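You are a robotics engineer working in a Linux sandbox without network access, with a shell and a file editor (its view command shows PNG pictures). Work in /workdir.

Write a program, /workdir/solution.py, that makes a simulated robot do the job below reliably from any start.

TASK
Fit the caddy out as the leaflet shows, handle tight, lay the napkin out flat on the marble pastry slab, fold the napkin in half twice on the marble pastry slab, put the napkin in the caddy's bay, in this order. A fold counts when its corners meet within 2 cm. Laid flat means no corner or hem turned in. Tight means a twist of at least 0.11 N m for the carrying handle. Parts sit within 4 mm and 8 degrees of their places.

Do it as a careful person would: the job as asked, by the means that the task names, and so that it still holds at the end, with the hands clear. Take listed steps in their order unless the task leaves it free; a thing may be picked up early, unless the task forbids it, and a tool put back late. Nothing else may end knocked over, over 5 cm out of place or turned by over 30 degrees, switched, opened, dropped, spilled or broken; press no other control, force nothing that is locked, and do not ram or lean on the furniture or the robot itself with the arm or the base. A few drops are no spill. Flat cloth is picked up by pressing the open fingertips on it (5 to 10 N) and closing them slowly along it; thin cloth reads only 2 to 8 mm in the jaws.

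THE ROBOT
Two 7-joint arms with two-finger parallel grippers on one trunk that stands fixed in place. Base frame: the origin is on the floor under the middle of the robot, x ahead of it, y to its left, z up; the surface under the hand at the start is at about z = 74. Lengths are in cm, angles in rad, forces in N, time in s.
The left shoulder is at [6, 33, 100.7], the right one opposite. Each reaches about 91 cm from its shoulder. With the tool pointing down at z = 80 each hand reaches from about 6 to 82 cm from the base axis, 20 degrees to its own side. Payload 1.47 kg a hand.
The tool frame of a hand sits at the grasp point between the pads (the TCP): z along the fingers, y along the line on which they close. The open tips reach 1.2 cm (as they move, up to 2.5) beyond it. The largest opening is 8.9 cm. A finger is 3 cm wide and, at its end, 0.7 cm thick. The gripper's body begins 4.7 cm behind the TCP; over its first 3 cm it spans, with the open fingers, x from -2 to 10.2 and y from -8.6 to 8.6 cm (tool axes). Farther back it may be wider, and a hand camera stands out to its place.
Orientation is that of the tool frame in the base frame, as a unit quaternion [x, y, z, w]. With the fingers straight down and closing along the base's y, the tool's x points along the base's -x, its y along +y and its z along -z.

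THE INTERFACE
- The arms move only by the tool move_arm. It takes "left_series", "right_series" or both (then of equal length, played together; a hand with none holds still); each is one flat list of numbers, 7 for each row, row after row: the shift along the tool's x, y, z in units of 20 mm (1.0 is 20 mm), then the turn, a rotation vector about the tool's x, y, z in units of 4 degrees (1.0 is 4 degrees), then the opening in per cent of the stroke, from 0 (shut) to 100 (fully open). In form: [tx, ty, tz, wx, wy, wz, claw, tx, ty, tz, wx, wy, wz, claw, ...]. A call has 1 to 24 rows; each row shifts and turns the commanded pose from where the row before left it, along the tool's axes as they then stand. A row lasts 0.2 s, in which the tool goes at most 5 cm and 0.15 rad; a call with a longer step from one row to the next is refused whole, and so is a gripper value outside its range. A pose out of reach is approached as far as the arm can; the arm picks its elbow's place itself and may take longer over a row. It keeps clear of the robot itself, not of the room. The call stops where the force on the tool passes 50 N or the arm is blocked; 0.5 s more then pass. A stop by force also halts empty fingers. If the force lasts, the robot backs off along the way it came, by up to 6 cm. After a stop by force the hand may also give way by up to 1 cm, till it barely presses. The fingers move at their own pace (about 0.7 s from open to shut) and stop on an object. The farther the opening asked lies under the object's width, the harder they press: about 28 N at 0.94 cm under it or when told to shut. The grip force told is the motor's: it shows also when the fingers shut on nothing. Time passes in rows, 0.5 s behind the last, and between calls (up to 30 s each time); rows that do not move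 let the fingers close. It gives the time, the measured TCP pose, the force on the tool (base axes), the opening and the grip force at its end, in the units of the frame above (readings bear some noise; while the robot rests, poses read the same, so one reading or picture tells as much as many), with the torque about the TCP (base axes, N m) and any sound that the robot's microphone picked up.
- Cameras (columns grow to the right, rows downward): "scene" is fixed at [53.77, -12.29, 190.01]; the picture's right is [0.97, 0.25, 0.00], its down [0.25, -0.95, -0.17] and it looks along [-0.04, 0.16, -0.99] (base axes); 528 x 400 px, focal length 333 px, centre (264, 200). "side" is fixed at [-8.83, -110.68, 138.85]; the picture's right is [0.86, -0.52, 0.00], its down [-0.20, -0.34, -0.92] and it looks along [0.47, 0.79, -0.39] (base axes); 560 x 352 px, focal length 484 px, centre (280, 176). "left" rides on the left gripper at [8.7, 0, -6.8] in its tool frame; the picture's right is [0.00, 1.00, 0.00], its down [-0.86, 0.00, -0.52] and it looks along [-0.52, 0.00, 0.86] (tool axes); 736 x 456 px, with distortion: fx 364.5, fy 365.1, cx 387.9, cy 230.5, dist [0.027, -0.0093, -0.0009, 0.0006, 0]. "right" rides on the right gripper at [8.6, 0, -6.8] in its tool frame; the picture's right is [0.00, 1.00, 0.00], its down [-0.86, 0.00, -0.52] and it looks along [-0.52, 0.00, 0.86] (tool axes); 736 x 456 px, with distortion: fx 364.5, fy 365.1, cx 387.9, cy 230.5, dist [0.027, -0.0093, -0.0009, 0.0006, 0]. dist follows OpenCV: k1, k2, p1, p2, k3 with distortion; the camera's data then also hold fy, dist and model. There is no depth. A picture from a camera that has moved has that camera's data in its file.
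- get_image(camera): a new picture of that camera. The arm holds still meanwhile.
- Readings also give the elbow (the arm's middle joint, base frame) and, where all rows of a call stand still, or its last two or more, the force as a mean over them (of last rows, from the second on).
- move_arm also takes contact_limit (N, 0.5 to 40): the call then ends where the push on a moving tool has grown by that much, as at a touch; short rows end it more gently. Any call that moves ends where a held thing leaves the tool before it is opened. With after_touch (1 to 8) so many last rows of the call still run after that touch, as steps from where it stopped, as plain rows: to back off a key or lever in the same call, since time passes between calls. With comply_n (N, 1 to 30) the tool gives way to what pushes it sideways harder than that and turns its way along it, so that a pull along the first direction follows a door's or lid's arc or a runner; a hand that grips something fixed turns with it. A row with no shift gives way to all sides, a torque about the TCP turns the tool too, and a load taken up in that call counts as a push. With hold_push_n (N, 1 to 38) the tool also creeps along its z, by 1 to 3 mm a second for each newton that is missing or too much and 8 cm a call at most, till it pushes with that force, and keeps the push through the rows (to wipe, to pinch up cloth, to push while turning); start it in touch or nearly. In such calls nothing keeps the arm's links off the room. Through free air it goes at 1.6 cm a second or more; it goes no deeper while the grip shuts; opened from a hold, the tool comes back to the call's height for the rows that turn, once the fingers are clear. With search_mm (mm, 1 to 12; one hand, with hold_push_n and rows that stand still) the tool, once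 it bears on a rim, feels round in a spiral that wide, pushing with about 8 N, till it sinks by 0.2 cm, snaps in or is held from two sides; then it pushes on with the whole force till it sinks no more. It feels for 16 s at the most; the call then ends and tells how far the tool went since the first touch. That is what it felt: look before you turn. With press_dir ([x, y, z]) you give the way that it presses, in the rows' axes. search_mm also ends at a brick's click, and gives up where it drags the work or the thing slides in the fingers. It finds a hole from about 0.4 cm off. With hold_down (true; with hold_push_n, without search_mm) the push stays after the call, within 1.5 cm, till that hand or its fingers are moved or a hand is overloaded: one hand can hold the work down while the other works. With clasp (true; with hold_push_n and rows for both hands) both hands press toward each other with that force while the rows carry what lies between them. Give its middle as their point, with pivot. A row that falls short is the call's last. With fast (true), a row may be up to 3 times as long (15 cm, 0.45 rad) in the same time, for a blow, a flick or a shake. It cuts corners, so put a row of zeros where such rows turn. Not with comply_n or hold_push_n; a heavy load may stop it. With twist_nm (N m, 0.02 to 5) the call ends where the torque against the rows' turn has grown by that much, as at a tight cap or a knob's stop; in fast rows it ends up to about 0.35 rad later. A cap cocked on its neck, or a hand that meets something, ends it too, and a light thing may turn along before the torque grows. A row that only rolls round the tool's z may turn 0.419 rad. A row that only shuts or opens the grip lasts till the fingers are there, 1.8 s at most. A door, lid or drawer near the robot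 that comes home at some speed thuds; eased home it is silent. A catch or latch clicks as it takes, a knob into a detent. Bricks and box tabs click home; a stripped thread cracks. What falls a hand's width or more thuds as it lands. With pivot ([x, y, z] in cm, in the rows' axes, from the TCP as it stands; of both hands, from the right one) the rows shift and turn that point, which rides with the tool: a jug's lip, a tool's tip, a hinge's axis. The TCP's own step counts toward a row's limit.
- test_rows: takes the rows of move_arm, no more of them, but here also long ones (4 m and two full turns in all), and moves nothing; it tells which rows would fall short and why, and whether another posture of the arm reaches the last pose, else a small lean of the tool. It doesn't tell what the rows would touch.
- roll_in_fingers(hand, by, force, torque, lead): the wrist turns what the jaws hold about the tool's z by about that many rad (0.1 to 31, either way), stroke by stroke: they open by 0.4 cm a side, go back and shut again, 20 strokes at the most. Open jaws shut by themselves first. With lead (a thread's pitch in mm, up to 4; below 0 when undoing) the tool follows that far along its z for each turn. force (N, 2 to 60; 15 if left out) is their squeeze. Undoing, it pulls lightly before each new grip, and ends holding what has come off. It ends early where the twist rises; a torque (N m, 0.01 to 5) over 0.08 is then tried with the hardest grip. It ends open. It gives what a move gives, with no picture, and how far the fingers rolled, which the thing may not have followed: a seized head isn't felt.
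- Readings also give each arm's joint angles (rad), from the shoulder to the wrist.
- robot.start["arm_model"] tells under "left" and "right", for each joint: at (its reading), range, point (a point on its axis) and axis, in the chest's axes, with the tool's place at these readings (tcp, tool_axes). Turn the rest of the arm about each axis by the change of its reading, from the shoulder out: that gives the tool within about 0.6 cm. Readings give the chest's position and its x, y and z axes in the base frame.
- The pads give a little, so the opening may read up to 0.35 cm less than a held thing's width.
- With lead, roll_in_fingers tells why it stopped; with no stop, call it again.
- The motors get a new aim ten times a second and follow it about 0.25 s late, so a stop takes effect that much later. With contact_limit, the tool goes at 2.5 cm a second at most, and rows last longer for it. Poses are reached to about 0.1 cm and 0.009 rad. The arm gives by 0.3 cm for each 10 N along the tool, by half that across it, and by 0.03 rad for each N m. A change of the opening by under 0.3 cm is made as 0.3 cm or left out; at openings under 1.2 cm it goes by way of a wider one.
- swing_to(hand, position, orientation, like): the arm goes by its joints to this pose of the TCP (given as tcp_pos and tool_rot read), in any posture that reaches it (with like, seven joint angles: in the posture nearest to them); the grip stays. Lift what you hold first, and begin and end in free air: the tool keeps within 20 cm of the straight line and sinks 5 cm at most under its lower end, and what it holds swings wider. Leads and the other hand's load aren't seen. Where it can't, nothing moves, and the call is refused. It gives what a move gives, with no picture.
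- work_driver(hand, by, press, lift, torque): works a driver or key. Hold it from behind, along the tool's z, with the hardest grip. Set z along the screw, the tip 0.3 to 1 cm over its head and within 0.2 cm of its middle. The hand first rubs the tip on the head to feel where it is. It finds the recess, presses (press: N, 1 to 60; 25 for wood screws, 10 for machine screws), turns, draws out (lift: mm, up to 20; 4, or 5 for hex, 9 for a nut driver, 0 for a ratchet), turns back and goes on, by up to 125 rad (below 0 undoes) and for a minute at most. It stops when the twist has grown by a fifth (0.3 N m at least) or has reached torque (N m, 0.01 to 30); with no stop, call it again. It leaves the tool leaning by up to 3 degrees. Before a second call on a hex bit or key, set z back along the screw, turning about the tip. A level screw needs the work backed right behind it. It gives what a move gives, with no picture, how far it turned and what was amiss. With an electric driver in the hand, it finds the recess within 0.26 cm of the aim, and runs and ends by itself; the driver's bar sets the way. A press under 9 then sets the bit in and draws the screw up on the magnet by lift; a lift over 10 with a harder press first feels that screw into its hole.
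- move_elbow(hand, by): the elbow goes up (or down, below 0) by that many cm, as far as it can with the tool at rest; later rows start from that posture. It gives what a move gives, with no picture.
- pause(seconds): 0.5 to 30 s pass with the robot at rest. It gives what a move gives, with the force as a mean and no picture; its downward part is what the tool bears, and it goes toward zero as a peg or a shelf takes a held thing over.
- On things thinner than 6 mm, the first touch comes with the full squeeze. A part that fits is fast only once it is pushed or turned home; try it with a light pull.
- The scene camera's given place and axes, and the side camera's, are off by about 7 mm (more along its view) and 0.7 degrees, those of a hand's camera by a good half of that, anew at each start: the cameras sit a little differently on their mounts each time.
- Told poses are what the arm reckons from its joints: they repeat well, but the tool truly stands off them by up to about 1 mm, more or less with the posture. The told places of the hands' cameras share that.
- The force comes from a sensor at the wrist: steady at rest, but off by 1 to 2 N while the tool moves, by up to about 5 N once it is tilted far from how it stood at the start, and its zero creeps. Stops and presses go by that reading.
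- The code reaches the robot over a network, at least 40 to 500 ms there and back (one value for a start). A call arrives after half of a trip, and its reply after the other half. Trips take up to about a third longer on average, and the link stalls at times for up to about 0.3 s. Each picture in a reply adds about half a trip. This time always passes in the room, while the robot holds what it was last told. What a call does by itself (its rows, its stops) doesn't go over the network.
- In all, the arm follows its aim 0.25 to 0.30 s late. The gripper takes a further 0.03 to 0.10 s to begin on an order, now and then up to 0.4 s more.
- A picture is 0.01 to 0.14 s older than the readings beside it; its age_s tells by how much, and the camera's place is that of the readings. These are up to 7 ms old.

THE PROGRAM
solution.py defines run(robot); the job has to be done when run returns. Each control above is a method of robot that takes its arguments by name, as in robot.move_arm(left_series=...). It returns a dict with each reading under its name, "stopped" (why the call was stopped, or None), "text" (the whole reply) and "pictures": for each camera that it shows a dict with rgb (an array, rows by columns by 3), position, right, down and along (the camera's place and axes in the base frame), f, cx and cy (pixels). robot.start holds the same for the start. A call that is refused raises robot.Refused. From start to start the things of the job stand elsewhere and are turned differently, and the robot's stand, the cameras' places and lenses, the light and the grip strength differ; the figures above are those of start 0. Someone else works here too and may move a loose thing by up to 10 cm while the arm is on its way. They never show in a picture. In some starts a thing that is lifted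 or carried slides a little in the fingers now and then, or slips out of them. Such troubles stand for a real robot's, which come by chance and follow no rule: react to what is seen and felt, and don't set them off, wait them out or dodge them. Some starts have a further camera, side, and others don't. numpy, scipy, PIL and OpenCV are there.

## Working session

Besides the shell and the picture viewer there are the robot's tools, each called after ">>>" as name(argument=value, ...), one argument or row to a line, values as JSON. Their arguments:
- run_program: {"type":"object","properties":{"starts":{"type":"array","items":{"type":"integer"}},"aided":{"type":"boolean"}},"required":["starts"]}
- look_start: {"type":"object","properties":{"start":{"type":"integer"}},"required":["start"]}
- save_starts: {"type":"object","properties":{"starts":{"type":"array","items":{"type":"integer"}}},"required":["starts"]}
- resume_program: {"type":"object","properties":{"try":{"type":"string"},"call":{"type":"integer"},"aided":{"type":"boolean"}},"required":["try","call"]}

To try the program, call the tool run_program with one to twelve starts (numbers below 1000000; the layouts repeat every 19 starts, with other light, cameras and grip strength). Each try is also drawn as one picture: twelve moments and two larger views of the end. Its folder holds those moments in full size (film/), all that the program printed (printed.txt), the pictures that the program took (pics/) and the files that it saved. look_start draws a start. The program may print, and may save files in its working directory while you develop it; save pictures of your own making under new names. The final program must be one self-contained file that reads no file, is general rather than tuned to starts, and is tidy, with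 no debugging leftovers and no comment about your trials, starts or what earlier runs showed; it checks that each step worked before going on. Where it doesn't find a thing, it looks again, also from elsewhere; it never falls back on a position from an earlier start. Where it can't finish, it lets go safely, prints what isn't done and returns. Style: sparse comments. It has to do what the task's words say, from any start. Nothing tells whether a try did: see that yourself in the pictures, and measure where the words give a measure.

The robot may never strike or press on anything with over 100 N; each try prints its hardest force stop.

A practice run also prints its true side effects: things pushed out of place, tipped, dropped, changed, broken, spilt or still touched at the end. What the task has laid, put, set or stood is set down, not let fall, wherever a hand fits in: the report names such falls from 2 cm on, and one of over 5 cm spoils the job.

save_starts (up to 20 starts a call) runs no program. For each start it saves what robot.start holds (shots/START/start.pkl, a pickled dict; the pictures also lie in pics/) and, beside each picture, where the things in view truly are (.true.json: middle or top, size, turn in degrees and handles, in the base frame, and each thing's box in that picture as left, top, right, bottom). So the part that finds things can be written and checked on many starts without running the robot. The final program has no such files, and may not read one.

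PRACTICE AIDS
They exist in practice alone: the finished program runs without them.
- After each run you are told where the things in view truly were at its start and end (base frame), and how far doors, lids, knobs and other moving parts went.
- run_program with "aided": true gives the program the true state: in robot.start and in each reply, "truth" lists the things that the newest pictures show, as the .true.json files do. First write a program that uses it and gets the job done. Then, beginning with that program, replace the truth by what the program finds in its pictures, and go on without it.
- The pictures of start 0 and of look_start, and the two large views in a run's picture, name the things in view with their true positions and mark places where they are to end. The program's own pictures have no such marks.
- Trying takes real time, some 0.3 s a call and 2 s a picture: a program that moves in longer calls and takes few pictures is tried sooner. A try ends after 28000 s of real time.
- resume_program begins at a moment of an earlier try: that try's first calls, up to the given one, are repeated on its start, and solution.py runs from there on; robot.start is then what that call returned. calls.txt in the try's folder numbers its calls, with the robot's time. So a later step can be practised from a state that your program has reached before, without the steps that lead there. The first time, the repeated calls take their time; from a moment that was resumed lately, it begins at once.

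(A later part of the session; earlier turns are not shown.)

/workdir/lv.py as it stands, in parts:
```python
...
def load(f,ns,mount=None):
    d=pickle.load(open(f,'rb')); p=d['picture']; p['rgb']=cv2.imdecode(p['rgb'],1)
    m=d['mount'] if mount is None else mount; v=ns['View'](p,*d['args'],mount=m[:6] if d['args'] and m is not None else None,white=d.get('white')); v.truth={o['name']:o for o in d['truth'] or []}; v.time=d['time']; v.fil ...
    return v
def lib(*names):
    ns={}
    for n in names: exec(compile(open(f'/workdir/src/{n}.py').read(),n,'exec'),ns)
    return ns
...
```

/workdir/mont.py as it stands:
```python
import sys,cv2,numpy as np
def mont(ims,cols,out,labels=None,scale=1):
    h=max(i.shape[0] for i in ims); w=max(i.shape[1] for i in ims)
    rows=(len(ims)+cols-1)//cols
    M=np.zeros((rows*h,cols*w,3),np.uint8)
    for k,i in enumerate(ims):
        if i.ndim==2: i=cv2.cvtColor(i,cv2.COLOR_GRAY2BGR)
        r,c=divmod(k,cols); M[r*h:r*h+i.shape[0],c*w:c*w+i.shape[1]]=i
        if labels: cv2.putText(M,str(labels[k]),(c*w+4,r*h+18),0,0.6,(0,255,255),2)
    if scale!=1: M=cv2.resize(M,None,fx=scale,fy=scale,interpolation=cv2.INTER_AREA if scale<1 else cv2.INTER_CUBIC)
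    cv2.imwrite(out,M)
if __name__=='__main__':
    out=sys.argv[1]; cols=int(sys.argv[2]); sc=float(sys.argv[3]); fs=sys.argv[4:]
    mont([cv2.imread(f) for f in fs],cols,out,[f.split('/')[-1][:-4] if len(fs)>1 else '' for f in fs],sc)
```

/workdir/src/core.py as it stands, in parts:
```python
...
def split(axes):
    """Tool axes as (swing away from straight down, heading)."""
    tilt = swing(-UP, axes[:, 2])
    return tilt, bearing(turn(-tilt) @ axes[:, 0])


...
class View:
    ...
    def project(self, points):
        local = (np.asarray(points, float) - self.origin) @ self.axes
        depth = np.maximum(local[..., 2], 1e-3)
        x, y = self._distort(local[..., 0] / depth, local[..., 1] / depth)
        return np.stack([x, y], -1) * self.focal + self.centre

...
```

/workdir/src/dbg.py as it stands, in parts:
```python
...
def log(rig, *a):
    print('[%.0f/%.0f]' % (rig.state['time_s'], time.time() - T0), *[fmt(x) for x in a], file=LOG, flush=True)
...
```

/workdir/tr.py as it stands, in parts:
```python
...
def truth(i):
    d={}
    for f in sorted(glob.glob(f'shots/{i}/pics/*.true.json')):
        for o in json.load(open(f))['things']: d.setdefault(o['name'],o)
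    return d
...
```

```bash
cd /workdir; cat src/main.py src/dbg.py src/dbgc.py src/exp7.py src/exp11.py; cat t6.py; cat sm.py; cat lv.py; cat c13.py
```

```text
# ---------------------------------------------------------------- the job

def run(robot):
    rig = Rig(robot)
    room = Room(rig)
    to_do = ["fit the caddy out", "lay out, fold and stow the napkin", "look the caddy over"]
    try:
        slab, views = survey(rig, room)
        fitter = Fitter(rig, room, slab, views)
        for step in (fitter.fit_out, Napkin(rig, room, slab, fitter).do, fitter.fit_out):
            step()
            to_do.pop(0)
    except (Failed, Halted) as trouble:
        print(f"Stopped: {trouble}. Not done: {'; '.join(to_do)}.")
    for hand in HANDS:
        with suppress(Halted):
            room.park(hand)
import pickle, time, traceback
T0 = time.time(); LOG = open('log.txt', 'w')
def fmt(x):
    if isinstance(x, (np.ndarray, float, np.floating)): return np.round(x, 2).tolist()
    if isinstance(x, (tuple, list)): return [fmt(y) for y in x]
    if isinstance(x, dict): return {k: fmt(y) for k, y in x.items() if k not in ('box', 'size', 'name')}
    return x
def log(rig, *a):
    print('[%.0f/%.0f]' % (rig.state['time_s'], time.time() - T0), *[fmt(x) for x in a], file=LOG, flush=True)
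TRUTH = {}
NPIC = [0]
def err(name, place):
    o = TRUTH.get({'handle': 'carrying handle', 'lid': 'mustard pot lid'}.get(name, name))
    return o and (place.along(SHAPES[name].height / 2) - o['centre'], o['tilt'])
def picture(self, camera):
    reply = self.robot.get_image(camera=camera)
    picture = reply["pictures"][camera]
    for o in reply.get('truth') or []: TRUTH[o['name']] = o
    args = (camera, self.pose(camera), self.width(camera)) if camera in HANDS else ()
    NPIC[0] += 1
    pic = dict(picture); pic['rgb'] = cv2.imencode('.png', np.asarray(pic['rgb']))[1]
    pickle.dump(dict(picture=pic, args=args, mount=self.mount.get(camera), white=self.white.get(camera), table=self.table, truth=reply.get('truth'), time=self.state['time_s']), open('view_%03d_%s.pkl' % (NPIC[0], camera), 'wb'))
    return picture
Rig.picture = picture
_call = Rig.call
def call(self, name, **kw):
    try: return _call(self, name, **kw)
    finally:
        for line in self.state['text'].split('\n'):
            if 'out of reach' in line or 'sound' in line or 'clear of' in line or ('stop' in line and 'as was asked' not in line and 'so far' not in line): log(self, '  !', line[:200])
Rig.call = call
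def _hinit(self, *a):
    Exception.__init__(self, *a); print('   HALTED', str(a)[:150], file=LOG, flush=True)
Halted.__init__ = _hinit
_look = Napkin.look
def look(self):
    cloth = _look(self); n = TRUTH.get('napkin')
    extra = ()
    if n:
        q = np.array(n['own_corners']); d = sorted(norm(a - b) for a, b in itertools.combinations(q, 2))
        extra = 'open', n['lies_open'], 'top', n.get('top_z'), 'gaps', np.round(d, 1), 'z', np.round(q[:, 2] - 74, 1)
        if self.spines:
            w = self.spines[-1]; extra += 'local', np.round(Rect(q.mean(0), bearing(w)).local(q), 1)
    log(self.rig, 'LOOK', NPIC[0], *extra, 'area', cloth.area / SIDE ** 2, 'size', cloth.shape.size, 'edges', [e.length for e in cloth.edges], 'dents', np.round([d[0] for d in cloth.dents][::3 if self.spines else 1], 1), 'cut', len(cloth.cut), 'hems', [(round(h.length), sum(h.corner)) for h in cloth.hems])
    return cloth
Napkin.look = look
def log_plan(self, plan, options, t):
    if not plan: return log(self.rig, 'NO PLAN', [(round(w), h.kind) for w, h in options])
    hold, path, st = plan
    log(self.rig, 'LAY', hold.kind, hold.frame.centre, round(np.degrees(hold.frame.angle)), 2 * hold.points[0, 1], 'sense', hold.sense, list(st[0]), 'to', path[-1][0].centre - self.slab.centre, round(np.degrees(wrap(path[-1][0].angle + np.pi * (hold.sense < 0)))),
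        'lean', [norm(split(r)[0]) for _, r in st[0].values()], [norm(split(r)[0]) for _, r in st[-1].values()], 'best', max((round(w), h.kind) for w, h in options), 'tag', hold.tag, 'cpu', time.process_time() - t, 'tests', TESTS[:]); TESTS.clear()
TESTS = []
_possible = Rig.possible
def possible(self, stations):
    ok = _possible(self, stations); TESTS.append(ok and 1 or LAST[0]); return ok
Rig.possible = possible
LAST = ['']
def spy(robot):
    inner = robot.test_rows
    def test_rows(**k):
        try: r = inner(**k)
        except robot.Refused as e:
            print('test refused', e, file=LOG, flush=True); raise
        LAST[0] = r['text'].replace(' hand would fall short:', '').replace('the arm would meet', '')[:50]; return r
    robot.test_rows = test_rows
def setup(robot):
    rig = Rig(robot); room = Room(rig)
    for o in robot.start.get('truth', []): TRUTH[o['name']] = o
    slab, views = survey(rig, room)
    fitter = Fitter(rig, room, slab, views)
    for name, shape in SHAPES.items():
        fitter.seated.add(name); fitter.note(name, fitter.seat(name))
        o = TRUTH.get({'handle': 'carrying handle', 'lid': 'mustard pot lid'}.get(name, name))
        if o: room.add('loose ' + name, Rect(o['centre'], 0), o['centre'][2] + shape.height / 2, shape.radius)
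    return rig, room, slab, fitter

def run(robot):
    try:
        try: spy(robot)
        except Exception: pass
        rig, room, slab, fitter = setup(robot)
        Napkin(rig, room, slab, fitter).do()
    except Exception:
        print(traceback.format_exc(), file=LOG, flush=True)
CAP = 1500
def truth_gap(self, cloth, place, out):
    hand = "left" if place[1] > 14 else "right"
    self.room.park(OTHER[hand])
    o = ray(self.rig.outward(hand, place))
    self.room.view(hand, place - 3 * out + 2 * o, 24 + 6 * (self.caddy.margin(place) > 0), -3 * o)
    if hand == "left": self.room.park(hand)
    q = np.array(TRUTH['napkin']['own_corners'])
    q = q[np.argsort(np.linalg.norm(q[:, :2] - place, axis=1))[:2 * len(self.spines)]]
    gap = max(norm(a - b) for a, b in itertools.combinations(q, 2))
    log(self.rig, 'GAP', NPIC[0], len(self.spines), gap, 'place', place, 'out', out, 'spines', self.spines, 'q', np.round(at(Rect(place, bearing(out) - np.pi / 4).local(q), q[:, 2] - 74), 1))
    return gap
Napkin.gap = truth_gap
_let_go = Napkin.finish
def finish(self, hold, frame):
    inner = self.let_go
    def let_go(way):
        inner(way)
        if hold.kind in ('fold', 'hem'):
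            self.rig.picture('right'); q = np.array(TRUTH['napkin']['own_corners'])
            log(self.rig, 'RELEASED', NPIC[0], np.round(sorted(norm(a - b) for a, b in itertools.combinations(q, 2)), 1), np.round(q[:, 2] - 74, 1))
    self.let_go = let_go
    try: return _let_go(self, hold, frame)
    finally: del self.let_go
Napkin.finish = finish
_advance = Napkin.advance
def advance(self, cloth):
    if self.rig.state['time_s'] > CAP + 150 * len(self.spines): raise Failed('time cap')
    return _advance(self, cloth)
Napkin.advance = advance
_run = run
def run(robot):
    for o in robot.start.get('truth', []): TRUTH[o['name']] = o
    try: spy(robot)
    except Exception: pass
    try: _run(robot)
    except Exception: print(traceback.format_exc(), file=LOG, flush=True); print('CRASH')
    print('real', round(time.time() - T0))
"""dry run of flat -> fold -> fold -> stow for layouts"""
import sys,os,time; from tr import *; from fake import Fake
src=open('solution.py').read(); os.chdir('/tmp'); ns={}; exec(compile(src,'solution.py','exec'),ns); globals().update(ns); os.chdir('/workdir')
Fake.test_rows=lambda s,**k: dict(text='ok')
def world(i):
    T=truth(i); rob=Fake(start(i)); rob.thick=0.4; rig=Rig(rob); room=Room(rig); ns['LOG']=open(os.devnull,'w'); slab=Rect(T['marble pastry slab']['top'],0,SLAB); c=T['table caddy']
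    L=T.get('caddy leaflet',dict(centre=np.array(c['centre'][:2])+(30,8),yaw=-90))
    for level in range(1,5): room.add(f"leaflet {level}", Rect(L['centre'], np.radians(L['yaw']+90), (LEAFLET[0] * (1.25 - level / 4), LEAFLET[1])), 74+ LEAFLET_HEIGHT * level / 4, 0.3)
    room.brink=Rect(slab.world((0,-24.3)),-np.pi/2)
    rig.move([{h:rig.parked(h) for h in HANDS}])
    f=Fitter.__new__(Fitter); f.rig,f.room,f.slab,f.hand,f.places,f.seated,f.top=rig,room,slab,'left',{},set(SHAPES),76.8; f.note_caddy(Rect(c['centre'],np.radians(c['yaw']),CADDY))
    f.find_caddy=lambda:None
    return Napkin(rig,room,slab,f)
Napkin.lower_hem=lambda s,seam: Rect(seam.world((1,1)),seam.angle+0.05); Napkin.released=lambda *a: None
class C:
    def __init__(s,r): s.shape=r; s.edges=edges_of(r); s.centre=r.centre; s.corners=s.outline=r.corners()
if __name__=='__main__':
  for i in map(int,sys.argv[1:]):
    nap=world(i); slab=nap.slab; out=[]; t0=time.time(); P=[]
    def lp(self,plan,options,t):
        P.append(plan)
        if not plan: out.append('NONE'); return
        hold,path,st=plan
        if hold.kind=='stroke': out.append('s'+''.join(h[0] for h in st[0])); return
        m=min(nap.room.margins(h,np.array([s[h][0] for s in st]),np.array([s[h][1] for s in st]),finger_shape(0)).min() for h in st[0])
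        out.append('%s %s %d>%d m%.1f l%.2f/%.2f/%.2f %.0fs'%(hold.kind,''.join(h[0] for h in st[0]),np.degrees(wrap(hold.frame.angle)),np.degrees(wrap(path[-1][0].angle+np.pi*(hold.sense<0))),m,*[max(norm(split(r)[0]) for _,r in s.values()) for s in (st[0],st[-min(6,len(st))],st[-1])],time.process_time()-t))
    ns['log_plan']=lp
    if i==0: nap.shake_off()
    nap.attempt([(0,by_hem(h,s,VARIANTS['CFG'[i%3]])) for h in edges_of(Rect(slab.centre+(-3,3),0.1,(33,33))) for s in (1,-1)],nap.lays,nap.carry)
    if 1:
        hold,path,_=[p for p in P if p and p[0].kind=='hem'][-1]; g=path[-1][0]; sh=Rect(g.world(hold.outline.mean(0)),g.angle,(33,33)); out.append(str((sh.centre-slab.centre).round(1)))
        if nap.fold(C(sh)):
            hold,path,_=[p for p in P if p and p[0].kind=='half'][-1]; g=path[-1][0]; sh=Rect(g.world((hold.depth-8.25,0)),g.angle,(16.5,33)); out.append(str((sh.centre-slab.centre).round(1)))
            if nap.fold_again(C(sh)):
                g=P[-1][1][-1][0].centre; sh=Rect(g+(0,6-16.5),0,(16.5,33)); sh=Rect(g+(0,16.5-6),0,(16.5,33))
                if nap.fold_again(C(sh)):
                    sh=Rect(sh.centre+(0,8.25),0,(16.5,16.5))
                    if nap.stow(C(sh)):
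                        g=P[-1][1][-1][0].centre; nap.stow(C(Rect(g+(0,2.15),0,(16.3,16.3))))
    print(i,'caddy',round(np.degrees(nap.caddy.angle)),' | '.join(out),flush=True)
import sys,glob,re,ast
run=sys.argv[1]
V={(3.4,4.0):'C',(6.0,6.5):'F',(5.8,5.0):'G',(5.6,4.0):'U'}
for d in sorted(glob.glob(f'runs/{run}_start*'),key=lambda d:int(d.split('start')[1])):
    if len(sys.argv)>2 and d.split('start')[1] not in sys.argv[2:]: continue
    cur=''; on=False
    for l in open(d+'/log.txt'):
        m=re.match(r'\[(\d+)/(\d+)\] (.*)',l)
        if not m: continue
        t=m.group(3)
        if t.startswith('LOOK'):
            on=True; op=re.search(r'open (\S+)',t); ar=re.search(r'area (\S+)',t)[1]; op=op[1] if op else ar
            dn=ast.literal_eval(re.search(r'dents (\[.*?\])',t)[1])
            cur+=f' #{t.split()[1]}={round(100*float(op))}'+(f'd{max(dn):.1f}' if float(ar)>0.83 else '')
        elif not on: continue
        elif t.startswith('STAGE'):
            if t.split()[1]!='0': cur+=' S'+t.split()[1]
        elif t.startswith('LAY'):
            k=t.split()[1]; tag=ast.literal_eval(re.search(r'tag (\[.*?\])',t)[1]); W=[]
            cur+=' '+('s'+str(t.count("'left'")+t.count("'right'")) if k=='stroke' else k+('+' if 'sense 1' in t else '-')+(V.get(tuple(tag[:2]),'') if k in('hem','part','half') else ''))
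        elif t.startswith('widths'):
            w=[float(x) for x in t[8:-1].split(',')]
            if min(w)<=0.06: cur+='x%d'%len(W)
            W.append(w)
        elif t.startswith('GAP'): cur+=' G'+t.split()[3][:3]
        elif t.startswith('HALT'): cur+=' HALT'
        elif t.startswith('NO'): cur+=' NOPLAN'
    if cur: print(d.split('start')[1]+':',cur)
import os,sys,pickle,glob,cv2,numpy as np
sys.path.insert(0,'/workdir/src')
from mont import mont
def load(f,ns,mount=None):
    d=pickle.load(open(f,'rb')); p=d['picture']; p['rgb']=cv2.imdecode(p['rgb'],1)
    m=d['mount'] if mount is None else mount; v=ns['View'](p,*d['args'],mount=m[:6] if d['args'] and m is not None else None,white=d.get('white')); v.truth={o['name']:o for o in d['truth'] or []}; v.time=d['time']; v.file=f; v.table=d['table']
    return v
def lib(*names):
    ns={}
    for n in names: exec(compile(open(f'/workdir/src/{n}.py').read(),n,'exec'),ns)
    return ns
def top(im): return np.ascontiguousarray(im[::-1,::-1,::-1] if im.ndim==3 else im[::-1,::-1])
def draw_cloth(c,v=None,crop=26,tips=True):
    im=c.rgb.copy(); im[~c.seen]//=2; g=c.grid
    P=lambda xy:tuple(int(round(t)) for t in g.cell(xy)[::-1])
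    for p in c.outline: im[P(p)[1],P(p)[0]]=(255,255,0)
    for ce,a in c.checks: cv2.circle(im,P(ce),3,(255,255,255),-1)
    for h in c.hems: cv2.line(im,P(h.ends[0]),P(h.ends[1]),(255,0,255),2); cv2.circle(im,P(h.ends[0]),5,(0,0,255),[1,2,-1][int(2*h.corner[0])]); cv2.circle(im,P(h.ends[1]),5,(0,0,255),[1,2,-1][int(2*h.corner[1])])
    if v is not None and 'napkin' in v.truth:
        for q in v.truth['napkin']['own_corners']: cv2.circle(im,P(q),3,(255,0,0),-1)
    x,y=P(c.centre); n=int(crop/g.step); im=cv2.copyMakeBorder(im,n,n,n,n,0)[y:y+2*n,x:x+2*n]
    im=top(im)
    if tips:
        for sc,p,o in c.tips()[:3]:
            q=P(p); q=(n-(q[0]-x),n-(q[1]-y)); cv2.putText(im,'%.1f'%sc,q,0,0.5,(255,0,0),2); cv2.circle(im,q,2,(255,0,0),-1)
    return im
# raw crops: c13.py RUN COLS start:k ...
from lv import *
ns=lib('core'); globals().update(ns)
run=sys.argv[1]; N=int(sys.argv[2]); ims=[];lab=[]; W=1800//N; H=float(os.environ.get('CROP',21))
for a in sys.argv[3:]:
    s,ks=a.split(':')
    for k in ks.split(','):
        v=load(glob.glob(f'runs/{run}_start{s}/view_{int(k):03d}_*.pkl')[0],ns); n=v.truth['napkin']; q=np.array(n['own_corners'])
        g=Grid(n['centre'],H,2*H/W,74.2); im=np.ascontiguousarray(v.sample(v.rgb,g.points))
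        im=top(im)
        for i,p in enumerate(q):
            c=g.cell(p); c=(int(im.shape[1]-1-c[1]),int(im.shape[0]-1-c[0])); cv2.circle(im,c,2,(0,0,255),-1); cv2.putText(im,'%d:%.1f'%(i,p[2]-74),(c[0]-18,c[1]-6),0,0.45,(255,0,0),1)
        ims.append(im[:W,:W]); lab.append(f"{s}#{k} {n['lies_open']} top{n['top_z']-74:.1f}")
mont(ims,N,'/tmp/a.png',lab)
```

```bash
cd /workdir; grep -h "HEM" runs/061*/log.txt | cut -c1-220 | head -40; ls -d runs/061*
```

```text
[358/891] HEM 22 [39.36, -21.46] 180.04 [[0.6, -16.7, 0.2], [-1.5, 14.7, 0.1], [-11.8, -16.2, 8.9], [-11.9, 16.5, 8.4]]
[328/859] HEM 19 [39.27, -26.51] 180.04 [[1.6, -17.1, 0.1], [2.0, 16.1, 0.6], [-12.6, -15.2, 12.4], [-12.4, 16.5, 11.5]]
[324/856] HEM 20 [34.24, -19.4] 179.93 [[1.5, -18.5, 0.2], [-1.1, 14.2, 0.8], [-13.4, -15.8, 11.2], [-13.3, 16.4, 9.3]]
[222/586] HEM 18 [40.26, -31.61] 180.17 [[-0.2, -18.2, 0.1], [2.0, 14.5, 0.1], [-12.9, -16.5, 7.7], [-12.3, 16.7, 8.2]]
[599/1880] HEM 31 [55.86, -26.39] -0.04 [[1.3, -16.6, 0.1], [0.6, 16.0, 1.4], [-13.2, -16.4, 7.7], [-13.3, 17.0, 9.1]]
[242/609] HEM 18 [30.27, -26.35] 179.92 [[0.5, -19.2, 0.1], [-2.0, 12.8, 0.1], [-13.3, -14.3, 10.0], [-13.3, 16.7, 9.4]]
[268/673] HEM 19 [39.39, -33.16] 179.85 [[1.4, -15.4, 0.9], [0.8, 17.7, 0.1], [-12.7, -16.1, 11.7], [-12.5, 13.3, 13.3]]
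[414/1113] HEM 28 [39.39, -33.16] 179.85 [[-0.1, -16.6, 0.7], [0.2, 16.7, 0.5], [-12.9, -16.1, 8.0], [-12.0, 16.1, 9.2]]
runs/061_start57
runs/061_start58
runs/061_start59
runs/061_start60
runs/061_start61
runs/061_start62
runs/061_start63
runs/061_start64
runs/061_start65
runs/061_start66
runs/061_start67
runs/061_start68
```

```bash
cd /workdir; grep "HEM" runs/061*/log.txt | cut -c1-120; cat cv.py; python3 sm.py 061
```

```text
runs/061_start57/log.txt:[358/891] HEM 22 [39.36, -21.46] 180.04 [[0.6, -16.7, 0.2], [-1.5, 14.7, 0.1], [-11.8, -16.2, 8
runs/061_start58/log.txt:[328/859] HEM 19 [39.27, -26.51] 180.04 [[1.6, -17.1, 0.1], [2.0, 16.1, 0.6], [-12.6, -15.2, 12
runs/061_start59/log.txt:[324/856] HEM 20 [34.24, -19.4] 179.93 [[1.5, -18.5, 0.2], [-1.1, 14.2, 0.8], [-13.4, -15.8, 11
runs/061_start61/log.txt:[222/586] HEM 18 [40.26, -31.61] 180.17 [[-0.2, -18.2, 0.1], [2.0, 14.5, 0.1], [-12.9, -16.5, 7
runs/061_start64/log.txt:[599/1880] HEM 31 [55.86, -26.39] -0.04 [[1.3, -16.6, 0.1], [0.6, 16.0, 1.4], [-13.2, -16.4, 7.
runs/061_start66/log.txt:[242/609] HEM 18 [30.27, -26.35] 179.92 [[0.5, -19.2, 0.1], [-2.0, 12.8, 0.1], [-13.3, -14.3, 1
runs/061_start67/log.txt:[268/673] HEM 19 [39.39, -33.16] 179.85 [[1.4, -15.4, 0.9], [0.8, 17.7, 0.1], [-12.7, -16.1, 11
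runs/061_start67/log.txt:[414/1113] HEM 28 [39.39, -33.16] 179.85 [[-0.1, -16.6, 0.7], [0.2, 16.7, 0.5], [-12.9, -16.1, 
"""python cv.py RUN cols scale start:k,k : raw pictures with true corners"""
import sys; from lv import *
ns=lib('core'); ims=[];L=[]
for a in sys.argv[4:]:
    s,ks=a.split(':')
    for k in ks.split(','):
        v=load(glob.glob(f'runs/{sys.argv[1]}*_start{s}/view_{int(k):03d}_*.pkl')[0],ns); im=v.rgb[:,:,::-1].copy()
        if 'napkin' in v.truth:
            for q in v.truth['napkin']['own_corners']:
                p=v.project(np.array(q)); 
                if abs(p).max()<2000: cv2.circle(im,tuple(int(t) for t in p),3,(0,0,255),1)
        ims.append(im[:400,100:700]); L.append(f'{s}#{k}')
mont(ims,int(sys.argv[2]),'/tmp/a.png',L,float(sys.argv[3]))
57:  #10=31 part-C #11=51 part+C #12=87d4.1 hem+G #14=93d1.6 s1 s1 s1 #15=99d1.4 s1 #16=99d1.6 hem-C s2 #19=99d1.6 s1 #20=99d0.7 half+G #24=53 S1 G2.8 G1.6 s1 s1 #25=52 S1 G2.9 G1.6 hem+U s2 #28=53 part+C #29=92d1.6 s1 s1 s1 #30=92d1.7 hem+C s2 #33=98d0.7
58:  #10=26 tip+ #11=45 tip+ #12=35 part+C HALT #13=35 part-C #14=66 hem-C NOPLAN s1 s1 #17=99d0.6 half+C s2 #22=52 S1 G0.5 G0.5 slide+ #24=52 S1 fold- #26=27 S2 G1.9 s1 #27=27 S2 G1.9 slide+ #28=26 S2 stow- #31=26 S2 G1.5
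59:  #10=26 tip-x0 #11=28 tip+ #12=38 tip- #13=55 part-C #14=74 hem+C s2 #17=99d1.4 s1 #18=98d0.7 half+F s2 #23=52 S1 G0.7 G5.4 s1 #24=52 S1 G0.7 G5.4 hem+U s2 #27=49 part-C #28=67 hem+C s2 #31=79 hem-C s2 #34=98d0.6
60:  #10=26 tip+ #11=39 tip- #12=38 tip-x1 #13=39 tip- #14=25 tip- #15=22 tip- #16=24 tip- #17=33 tip+x2 #19=20 tip+ #20=33 tip+ #21=27 tip-x0 #22=29 tip+ #23=28 tip- #24=27 tip+ #25=34 part+C #26=54
61:  #10=27 tip- #11=40 part-C #12=72 hem+C s2 #15=98d1.4 s1 #16=98d0.6 half+G #21=50 G5.2 G0.7 hem+U s2 #24=44 tip+ #25=38 tip+ #26=34 tip+ #27=42 tip- #28=38 tip+ #30=55 tip- #31=37 tip- #33=32 tip+x0 #34=32 tip- #35=36 tip- #36=31
62:  #10=30 tip+ #11=29 tip+ #12=34 tip- #13=38 tip- #14=50 part-C #15=84d4.6 part+G #16=82 part+C #17=94d3.5 hem+C s2 #21=97d1.7 s1 s1 #23=98d1.3 s1 #25=98d1.3 hem-C s2 #29=100d0.7 hem+G #32=95d2.3 s1 s1 s1 #34=97d1.3
63:  #10=26 tip- #11=22 tip- #12=34 part+C #13=53 part+C #14=65 part+C #16=96d1.1 hem+G HALT #17=36 part+C HALT #19=15 tip+ #20=18 tip- #21=30 tip- #22=38 tip- #23=34 tip- #24=29 part+C #25=38
64:  #10=28 tip-x2 #11=34 tip+ #12=40 tip- #13=42 part-C #14=88d5.1 hem+G #17=89d3.6 part+F #19=86d3.9 part+G #20=93d1.9 hem+C s2 #24=98d1.1 s1 s1 #25=97d1.3 s1 #26=95d1.6 hem+C s2 #29=99d0.5 half+G #34=51 S1 G1.4 G0.8 s1 #36=51 S1 G1.2 G0.8 slide+ #38=50 S1 slide+ #40=50 S1 fold- #42=25 S2 G1.3 slide+ #43=25 S2 stow- HALT #47=15 tip+ HALT #48=16
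65:  #10=31 tip- #11=32 part+C #12=49 part+C #13=49 part-C #14=35 part+C #15=64 part-C #16=72 hem-C s2 #19=98d0.7 half+C HALT #20=33 tip+ #21=35 tip- #22=34 tip+ #23=34 tip- #24=33 tip- #25=30 tip- #26=30 part-C #27=37
66:  #10=27 tip+ #11=44 part-C #12=76 hem+C s2 #16=98d0.7 half+F s2 #22=55 G6.0 G4.3 hem+U s2 #25=44 part-C #26=38 tip+ #27=44 tip+ #28=43 tip- #29=35 part-C #30=44 part-C #31=72 part+C #32=90d3.0
67:  #10=27 tip+ #11=46 tip+ #12=37 part+C #13=88d3.2 hem+F s2 #16=96d1.3 s1 s1 #17=97d0.7 half+C s2 #22=50 G2.0 G0.9 hem+U s2 #25=95d1.5 s1 s1 s1 #26=98d0.7 half+G #31=51 S1 G1.4 G0.8 s1 #32=52 S1 G1.3 G0.8 slide+ #34=48 tip+ #35=41 part+C #36=73 hem-C s2 #39=97d1.5 s1 s1 #40=97d0.7
68:  #10=26 tip+ #11=50 part+Cx1 #12=45 tip- #13=32 tip+ #15=43 tip+ #17=35 tip- #18=39 part-C HALT #19=39 tip- #20=38 tip+ #21=51 part+C #22=61 part+C HALT #23=24 tip+ #24=28 tip- #25=35 tip- #26=45 part-C #27=69 hem+C s2 #30=94d1.0
```

```bash
cd /workdir; cat > cv2_.py <<'E'
"""python cv2_.py RUN cols scale start:k,k : full raw pictures with true corners"""
import sys; from lv import *
ns=lib('core'); ims=[];L=[]
for a in sys.argv[4:]:
    s,ks=a.split(':')
    for k in ks.split(','):
        v=load(glob.glob(f'runs/{sys.argv[1]}*_start{s}/view_{int(k):03d}_*.pkl')[0],ns); im=v.rgb[:,:,::-1].copy()
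        if 'napkin' in v.truth:
            for q in v.truth['napkin']['own_corners']:
                p=v.project(np.array(q)); 
                if abs(p).max()<2000: cv2.circle(im,tuple(int(t) for t in p),3,(0,0,255),1)
        ims.append(im); L.append(f'{s}#{k} {v.hand}')
mont(ims,int(sys.argv[2]),'/tmp/a.png',L,float(sys.argv[3]))
E
python3 cv2_.py 061 4 0.62 57:21,22 58:18,19 59:19,20 61:17,18 64:30,31 66:17,18 67:18,19,27,28
```

```text
(no output)
```

View /tmp/a.png

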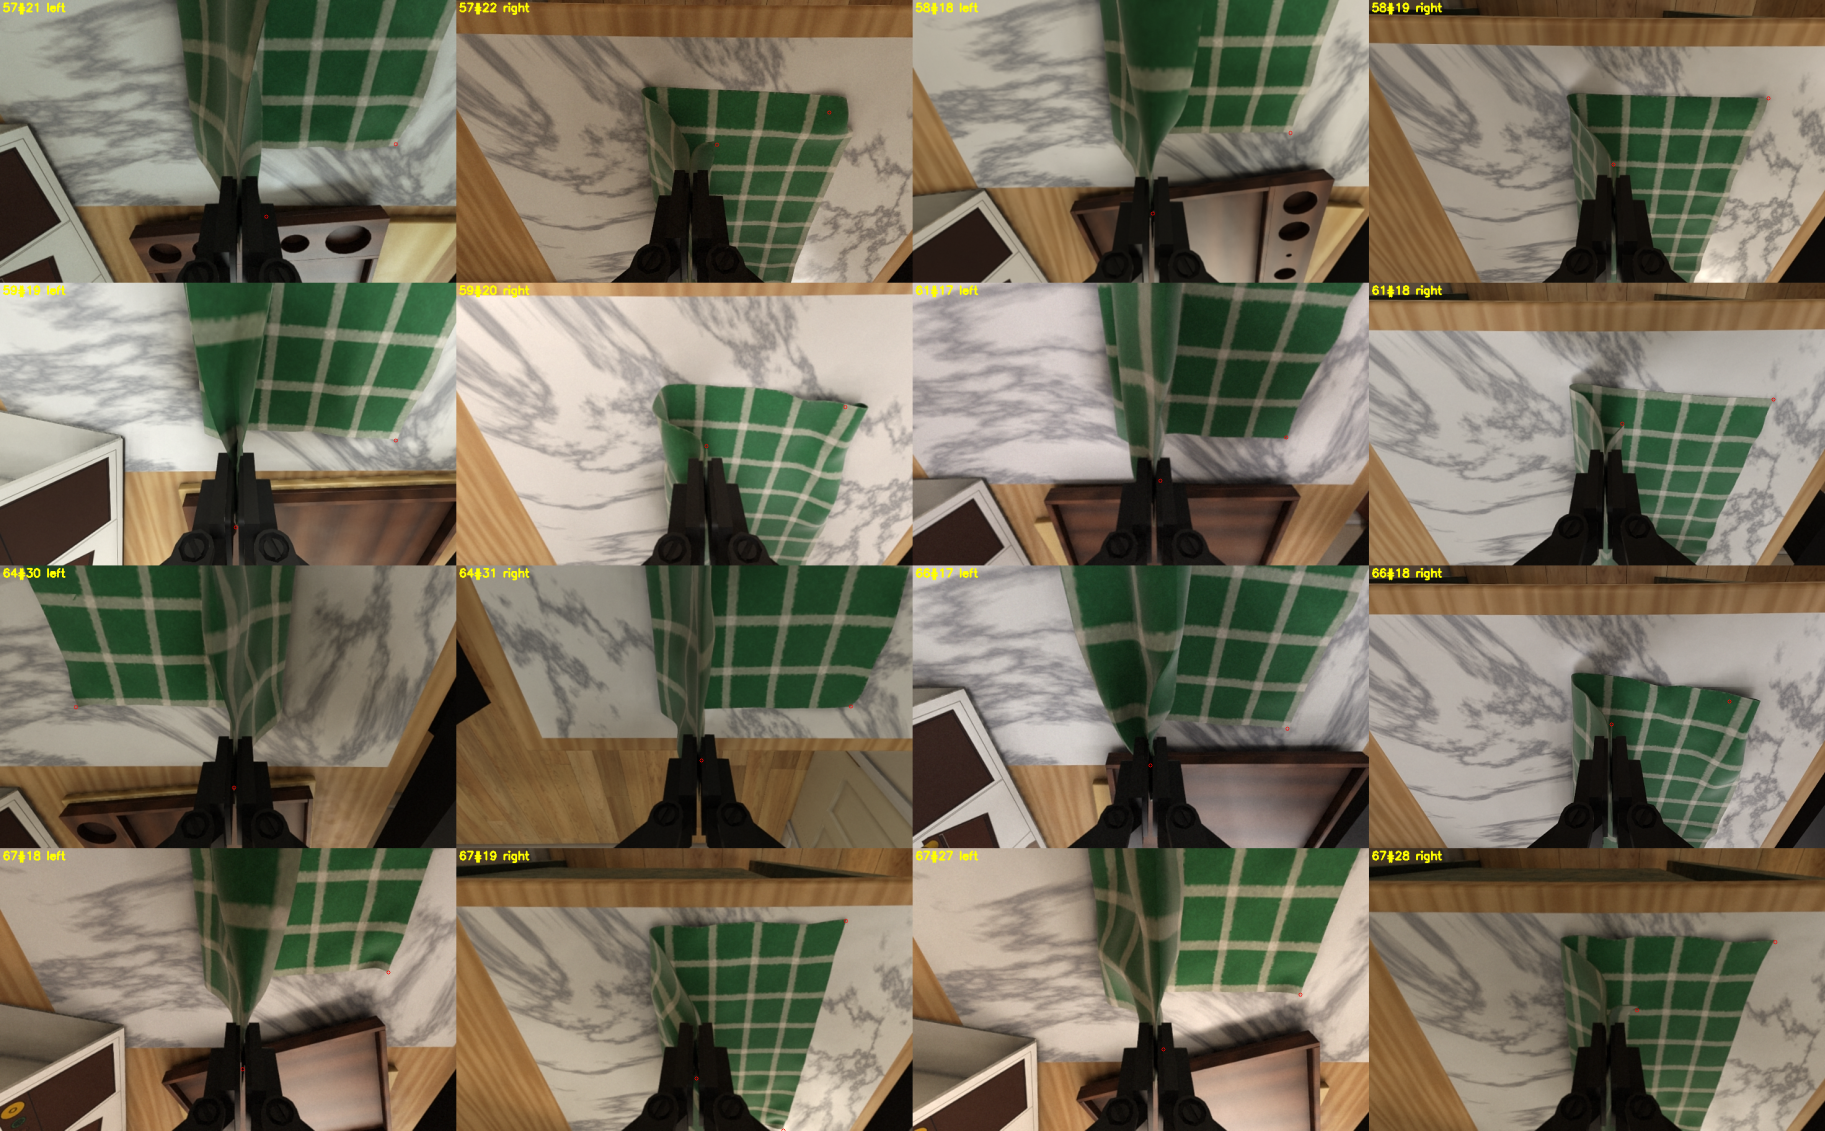

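```bash
cd /workdir; grep -h -B2 -A2 "out of reach" runs/061*/log.txt | grep -v "LOOK\|STAGE" | cut -c1-260 | head -70
```

```text
[146/376] LAY part [55.12, -30.39] -118 17.3 sense 1 ['right', 'left'] to [-9.14, -17.0] -90 lean [0.12, 0.24] [0.12, 0.42] best [15, 'part'] tag [3.4, 4.0, True, 0.02] cpu 3.02 tests [1, 1, 1]
[162/406]   ! left hand out of reach, approached as far as the arm can: row 19 (row 19: the arm would meet the other arm; short by 1.7 cm and 0.0 rad)
   HALTED ('a pose is out of reach',)
[162/406] HALT a pose is out of reach
--
[166/519] widths [1.08, 0.24]
[175/574] widths [0.19, 0.24]
[182/595]   ! left hand out of reach, approached as far as the arm can: row 1 (row 1: the arm would meet the other arm; short by 3.0 cm and 0.0 rad)
   HALTED ('a pose is out of reach',)
--
[316/932] widths [0.24, 0.31]
[318/939] widths [0.24, 0.19]
[321/955]   ! left hand out of reach, approached as far as the arm can: row 11 (row 11: joint 1 at its end (1 is at the shoulder); short by 1.6 cm and 0.035 rad)
   HALTED ('a pose is out of reach',)
[321/955] HALT a pose is out of reach
--
[368/1109] widths [0.19, 0.29]
[370/1119] widths [0.19, 0.24]
   HALTED ('a pose is out of reach',)
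[374/1141] HALT a pose is out of reach
[379/1168]   ! stopped in row 20 (left hand): the held thing left the tool; the commanded pose is now the measured one
   HALTED ('stopped in row 20 (left hand): the held thing left the tool; the commanded pose is now the measured one',)
[400/1260]   ! left hand out of reach, approached as far as the arm can: row 1 (row 1: the arm would meet the other arm; short by 2.9 cm and 0.0 rad)
   HALTED ('a pose is out of reach',)
--
[780/2371] widths [0.31]
[782/2392] widths [0.29]
[792/2443]   ! right hand out of reach, approached as far as the arm can: row 7 (row 7: joint 1 at its end (1 is at the shoulder); short by 1.7 cm and 0.017 rad)
   HALTED ('a pose is out of reach',)
[792/2443] HALT a pose is out of reach
--
[831/2585] widths [0.41]
[833/2599] widths [0.19]
[835/2609]   ! right hand out of reach, approached as far as the arm can: row 5 (row 5: joint 1 at its end (1 is at the shoulder); short by 0.9 cm and 0.0 rad)
   HALTED ('a pose is out of reach',)
[835/2609] HALT a pose is out of reach
Traceback (most recent call last):
--
[363/1016] widths [0.16, 0.16]
[364/1024] widths [0.16, 0.16]
[370/1051]   ! left hand out of reach, approached as far as the arm can: row 4 (row 4: joint 1 at its end (1 is at the shoulder); short by 0.8 cm and 0.0 rad)
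   HALTED ('a pose is out of reach',)
[370/1051] HALT a pose is out of reach
--
[267/782] LAY part [49.33, -34.31] -140 20.34 sense -1 ['right', 'left'] to [-8.65, 19.99] 90 lean [0.12, 0.02] [0.1, 0.23] best [19, 'part'] tag [3.4, 4.0, True, 0.02] cpu 0.8 tests [1]
[277/796]   ! left hand out of reach, approached as far as the arm can: row 19 (row 19: the arm would meet the other arm; short by 3.5 cm and 0.052 rad)
   HALTED ('a pose is out of reach',)
[277/796] HALT a pose is out of reach
--
[379/1166] widths [0.19, 0.19]
[387/1199] widths [0.19, 0.19]
[393/1209]   ! left hand out of reach, approached as far as the arm can: row 2 (row 2: the arm would meet the other arm; short by 2.2 cm and 0.017 rad)
   HALTED ('a pose is out of reach',)
--
[422/1282] widths [0.23, 0.57]
[424/1291] widths [0.23, 0.15]
[431/1324]   ! left hand out of reach, approached as far as the arm can: row 1 (row 1: the arm would meet the other arm; short by 2.6 cm and 0.017 rad)
   HALTED ('a pose is out of reach',)
[431/1324] HALT a pose is out of reach
```

```bash
cd /workdir; cat fake.py; ls runs/061_start63 | head -20; tail -5 runs/061_start63/calls.txt | cut -c1-300
```

```text
"""Kinematics-only stand-in for the robot, to catch plain bugs; pictures come from a callback."""
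import numpy as np, pickle
from scipy.spatial.transform import Rotation as R
class Fake:
    class Refused(Exception): pass
    def __init__(s,start):
        s.start=start; s.st={k:v for k,v in start.items() if k!='pictures'}; s.t=0
    def out(s): return dict(s.st,stopped=None,text='',time_s=s.t)
    def move_arm(s,**k):
        for h in ('left','right'):
            if h+'_series' in k:
                rows=np.reshape(k[h+'_series'],(-1,7)); assert 1<=len(rows)<=24
                p=np.array(s.st[h+'_tcp_pos'],float); r=R.from_quat(s.st[h+'_tool_rot'])
                for w in rows:
                    assert np.linalg.norm(w[:3])*2<=5 and np.radians(np.linalg.norm(w[3:6])*4)<=0.15,w
                    p=p+r.apply(w[:3]*2); r=r*R.from_rotvec(np.radians(w[3:6]*4))
                s.st[h+'_tcp_pos']=p; s.st[h+'_tool_rot']=r.as_quat(); s.st[h+'_gripper_width']=max(rows[-1,6]*0.089,getattr(s,'thick',0.2))
                x=r.as_matrix()[:,0]; sh=np.array([6,33 if h=='left' else -33]); a=np.arctan2(x[1],x[0])-np.arctan2(p[1]-sh[1],p[0]-sh[0])
                s.st[h+'_joint angles']=[0]*6+[(a+np.pi)%(2*np.pi)-np.pi]
        s.t+=0.2*len(rows)+0.8; return s.out()
    def pause(s,seconds): s.t+=seconds; return s.out()
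    def roll_in_fingers(s,**k): return dict(s.out(),text='tight')
    def get_image(s,camera): return dict(pictures={camera:s.start['pictures'][camera]})
calls.txt
film
film.png
log.txt
pics
printed.txt
solution.py
view_001_left.pkl
view_002_right.pkl
view_003_scene.pkl
view_004_left.pkl
view_005_right.pkl
view_006_left.pkl
view_007_left.pkl
view_008_right.pkl
view_009_right.pkl
view_010_right.pkl
view_011_right.pkl
view_012_right.pkl
view_013_right.pkl
308 671.7 s move_arm
309 676.6 s move_arm
310 681.6 s move_arm
311 682.9 s pause
312 683.5 s get_image
```

```bash
cd /workdir; cat > g1.py <<'E'
"""collect top views of folded napkins with truth"""
from lv import *
import itertools,re
ns=lib('core','cloth_see'); globals().update(ns)
out=[]
for run in sys.argv[1:]:
  for d in sorted(glob.glob(f'runs/{run}_start*')):
    if not os.path.exists(d+'/log.txt'): continue
    for l in open(d+'/log.txt'):
        m=re.match(r'\[(\d+)/(\d+)\] LOOK (\d+) open (\S+) .*gaps \[(.*?)\].* area (\S+) size \[(.*?)\]',l)
        if not m: continue
        g=[float(x) for x in m[5].split(',')]; size=sorted(float(x) for x in m[7].split(',')); area=float(m[6])
        one=g[1]<9 and g[2]>22 and 0.44<area<0.6 and size[0]<20.5 and size[1]>29
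        two=g[5]<9 and 0.2<area<0.33 and size[1]<20.5
        if one or two: out.append((d,int(m[3]),1 if one else 2,g))
pickle.dump(out,open('/tmp/folded.pkl','wb')); print(len(out))
for o in out: print(o[0][5:],o[1],o[2],o[3][:2] if o[2]==1 else o[3][-1],end=' | ')
E
python3 g1.py 055 056 057 058 059 060 061
```

```text
43
055_start57 3 1 [1.8, 3.6] | 055_start57 4 1 [1.4, 2.5] | 055_start57 5 1 [2.4, 3.5] | 055_start57 6 1 [2.2, 2.6] | 055_start57 7 1 [1.7, 2.3] | 055_start57 8 1 [2.1, 2.2] | 056_start57 4 1 [0.8, 2.3] | 056_start57 8 1 [0.8, 4.2] | 057_start57 4 1 [0.8, 1.6] | 057_start57 6 1 [1.0, 1.6] | 058_start57 4 1 [0.8, 3.0] | 058_start57 6 1 [0.5, 2.6] | 058_start57 13 2 2.7 | 058_start57 14 2 2.7 | 058_start57 22 2 2.7 | 060_start44 57 1 [1.5, 2.2] | 060_start44 61 1 [1.7, 3.5] | 060_start44 64 1 [1.1, 1.6] | 060_start44 78 1 [2.0, 2.1] | 060_start44 81 1 [1.8, 2.2] | 060_start66 47 1 [2.6, 3.6] | 060_start66 52 1 [2.6, 3.5] | 061_start57 24 1 [1.7, 2.8] | 061_start57 25 1 [1.6, 2.9] | 061_start58 22 1 [0.5, 0.5] | 061_start58 24 1 [0.5, 1.3] | 061_start58 26 2 1.9 | 061_start58 27 2 1.9 | 061_start58 28 2 2.0 | 061_start58 31 2 1.6 | 061_start59 23 1 [0.8, 5.4] | 061_start59 24 1 [0.8, 5.4] | 061_start61 21 1 [0.8, 5.2] | 061_start64 34 1 [0.9, 1.4] | 061_start64 36 1 [0.9, 1.2] | 061_start64 38 1 [0.9, 1.2] | 061_start64 40 1 [0.9, 1.2] | 061_start64 42 2 1.3 | 061_start64 43 2 1.3 | 061_start66 22 1 [4.3, 6.0] | 061_start67 22 1 [0.9, 2.1] | 061_start67 31 1 [0.8, 1.4] | 061_start67 32 1 [0.8, 1.4] | 
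```

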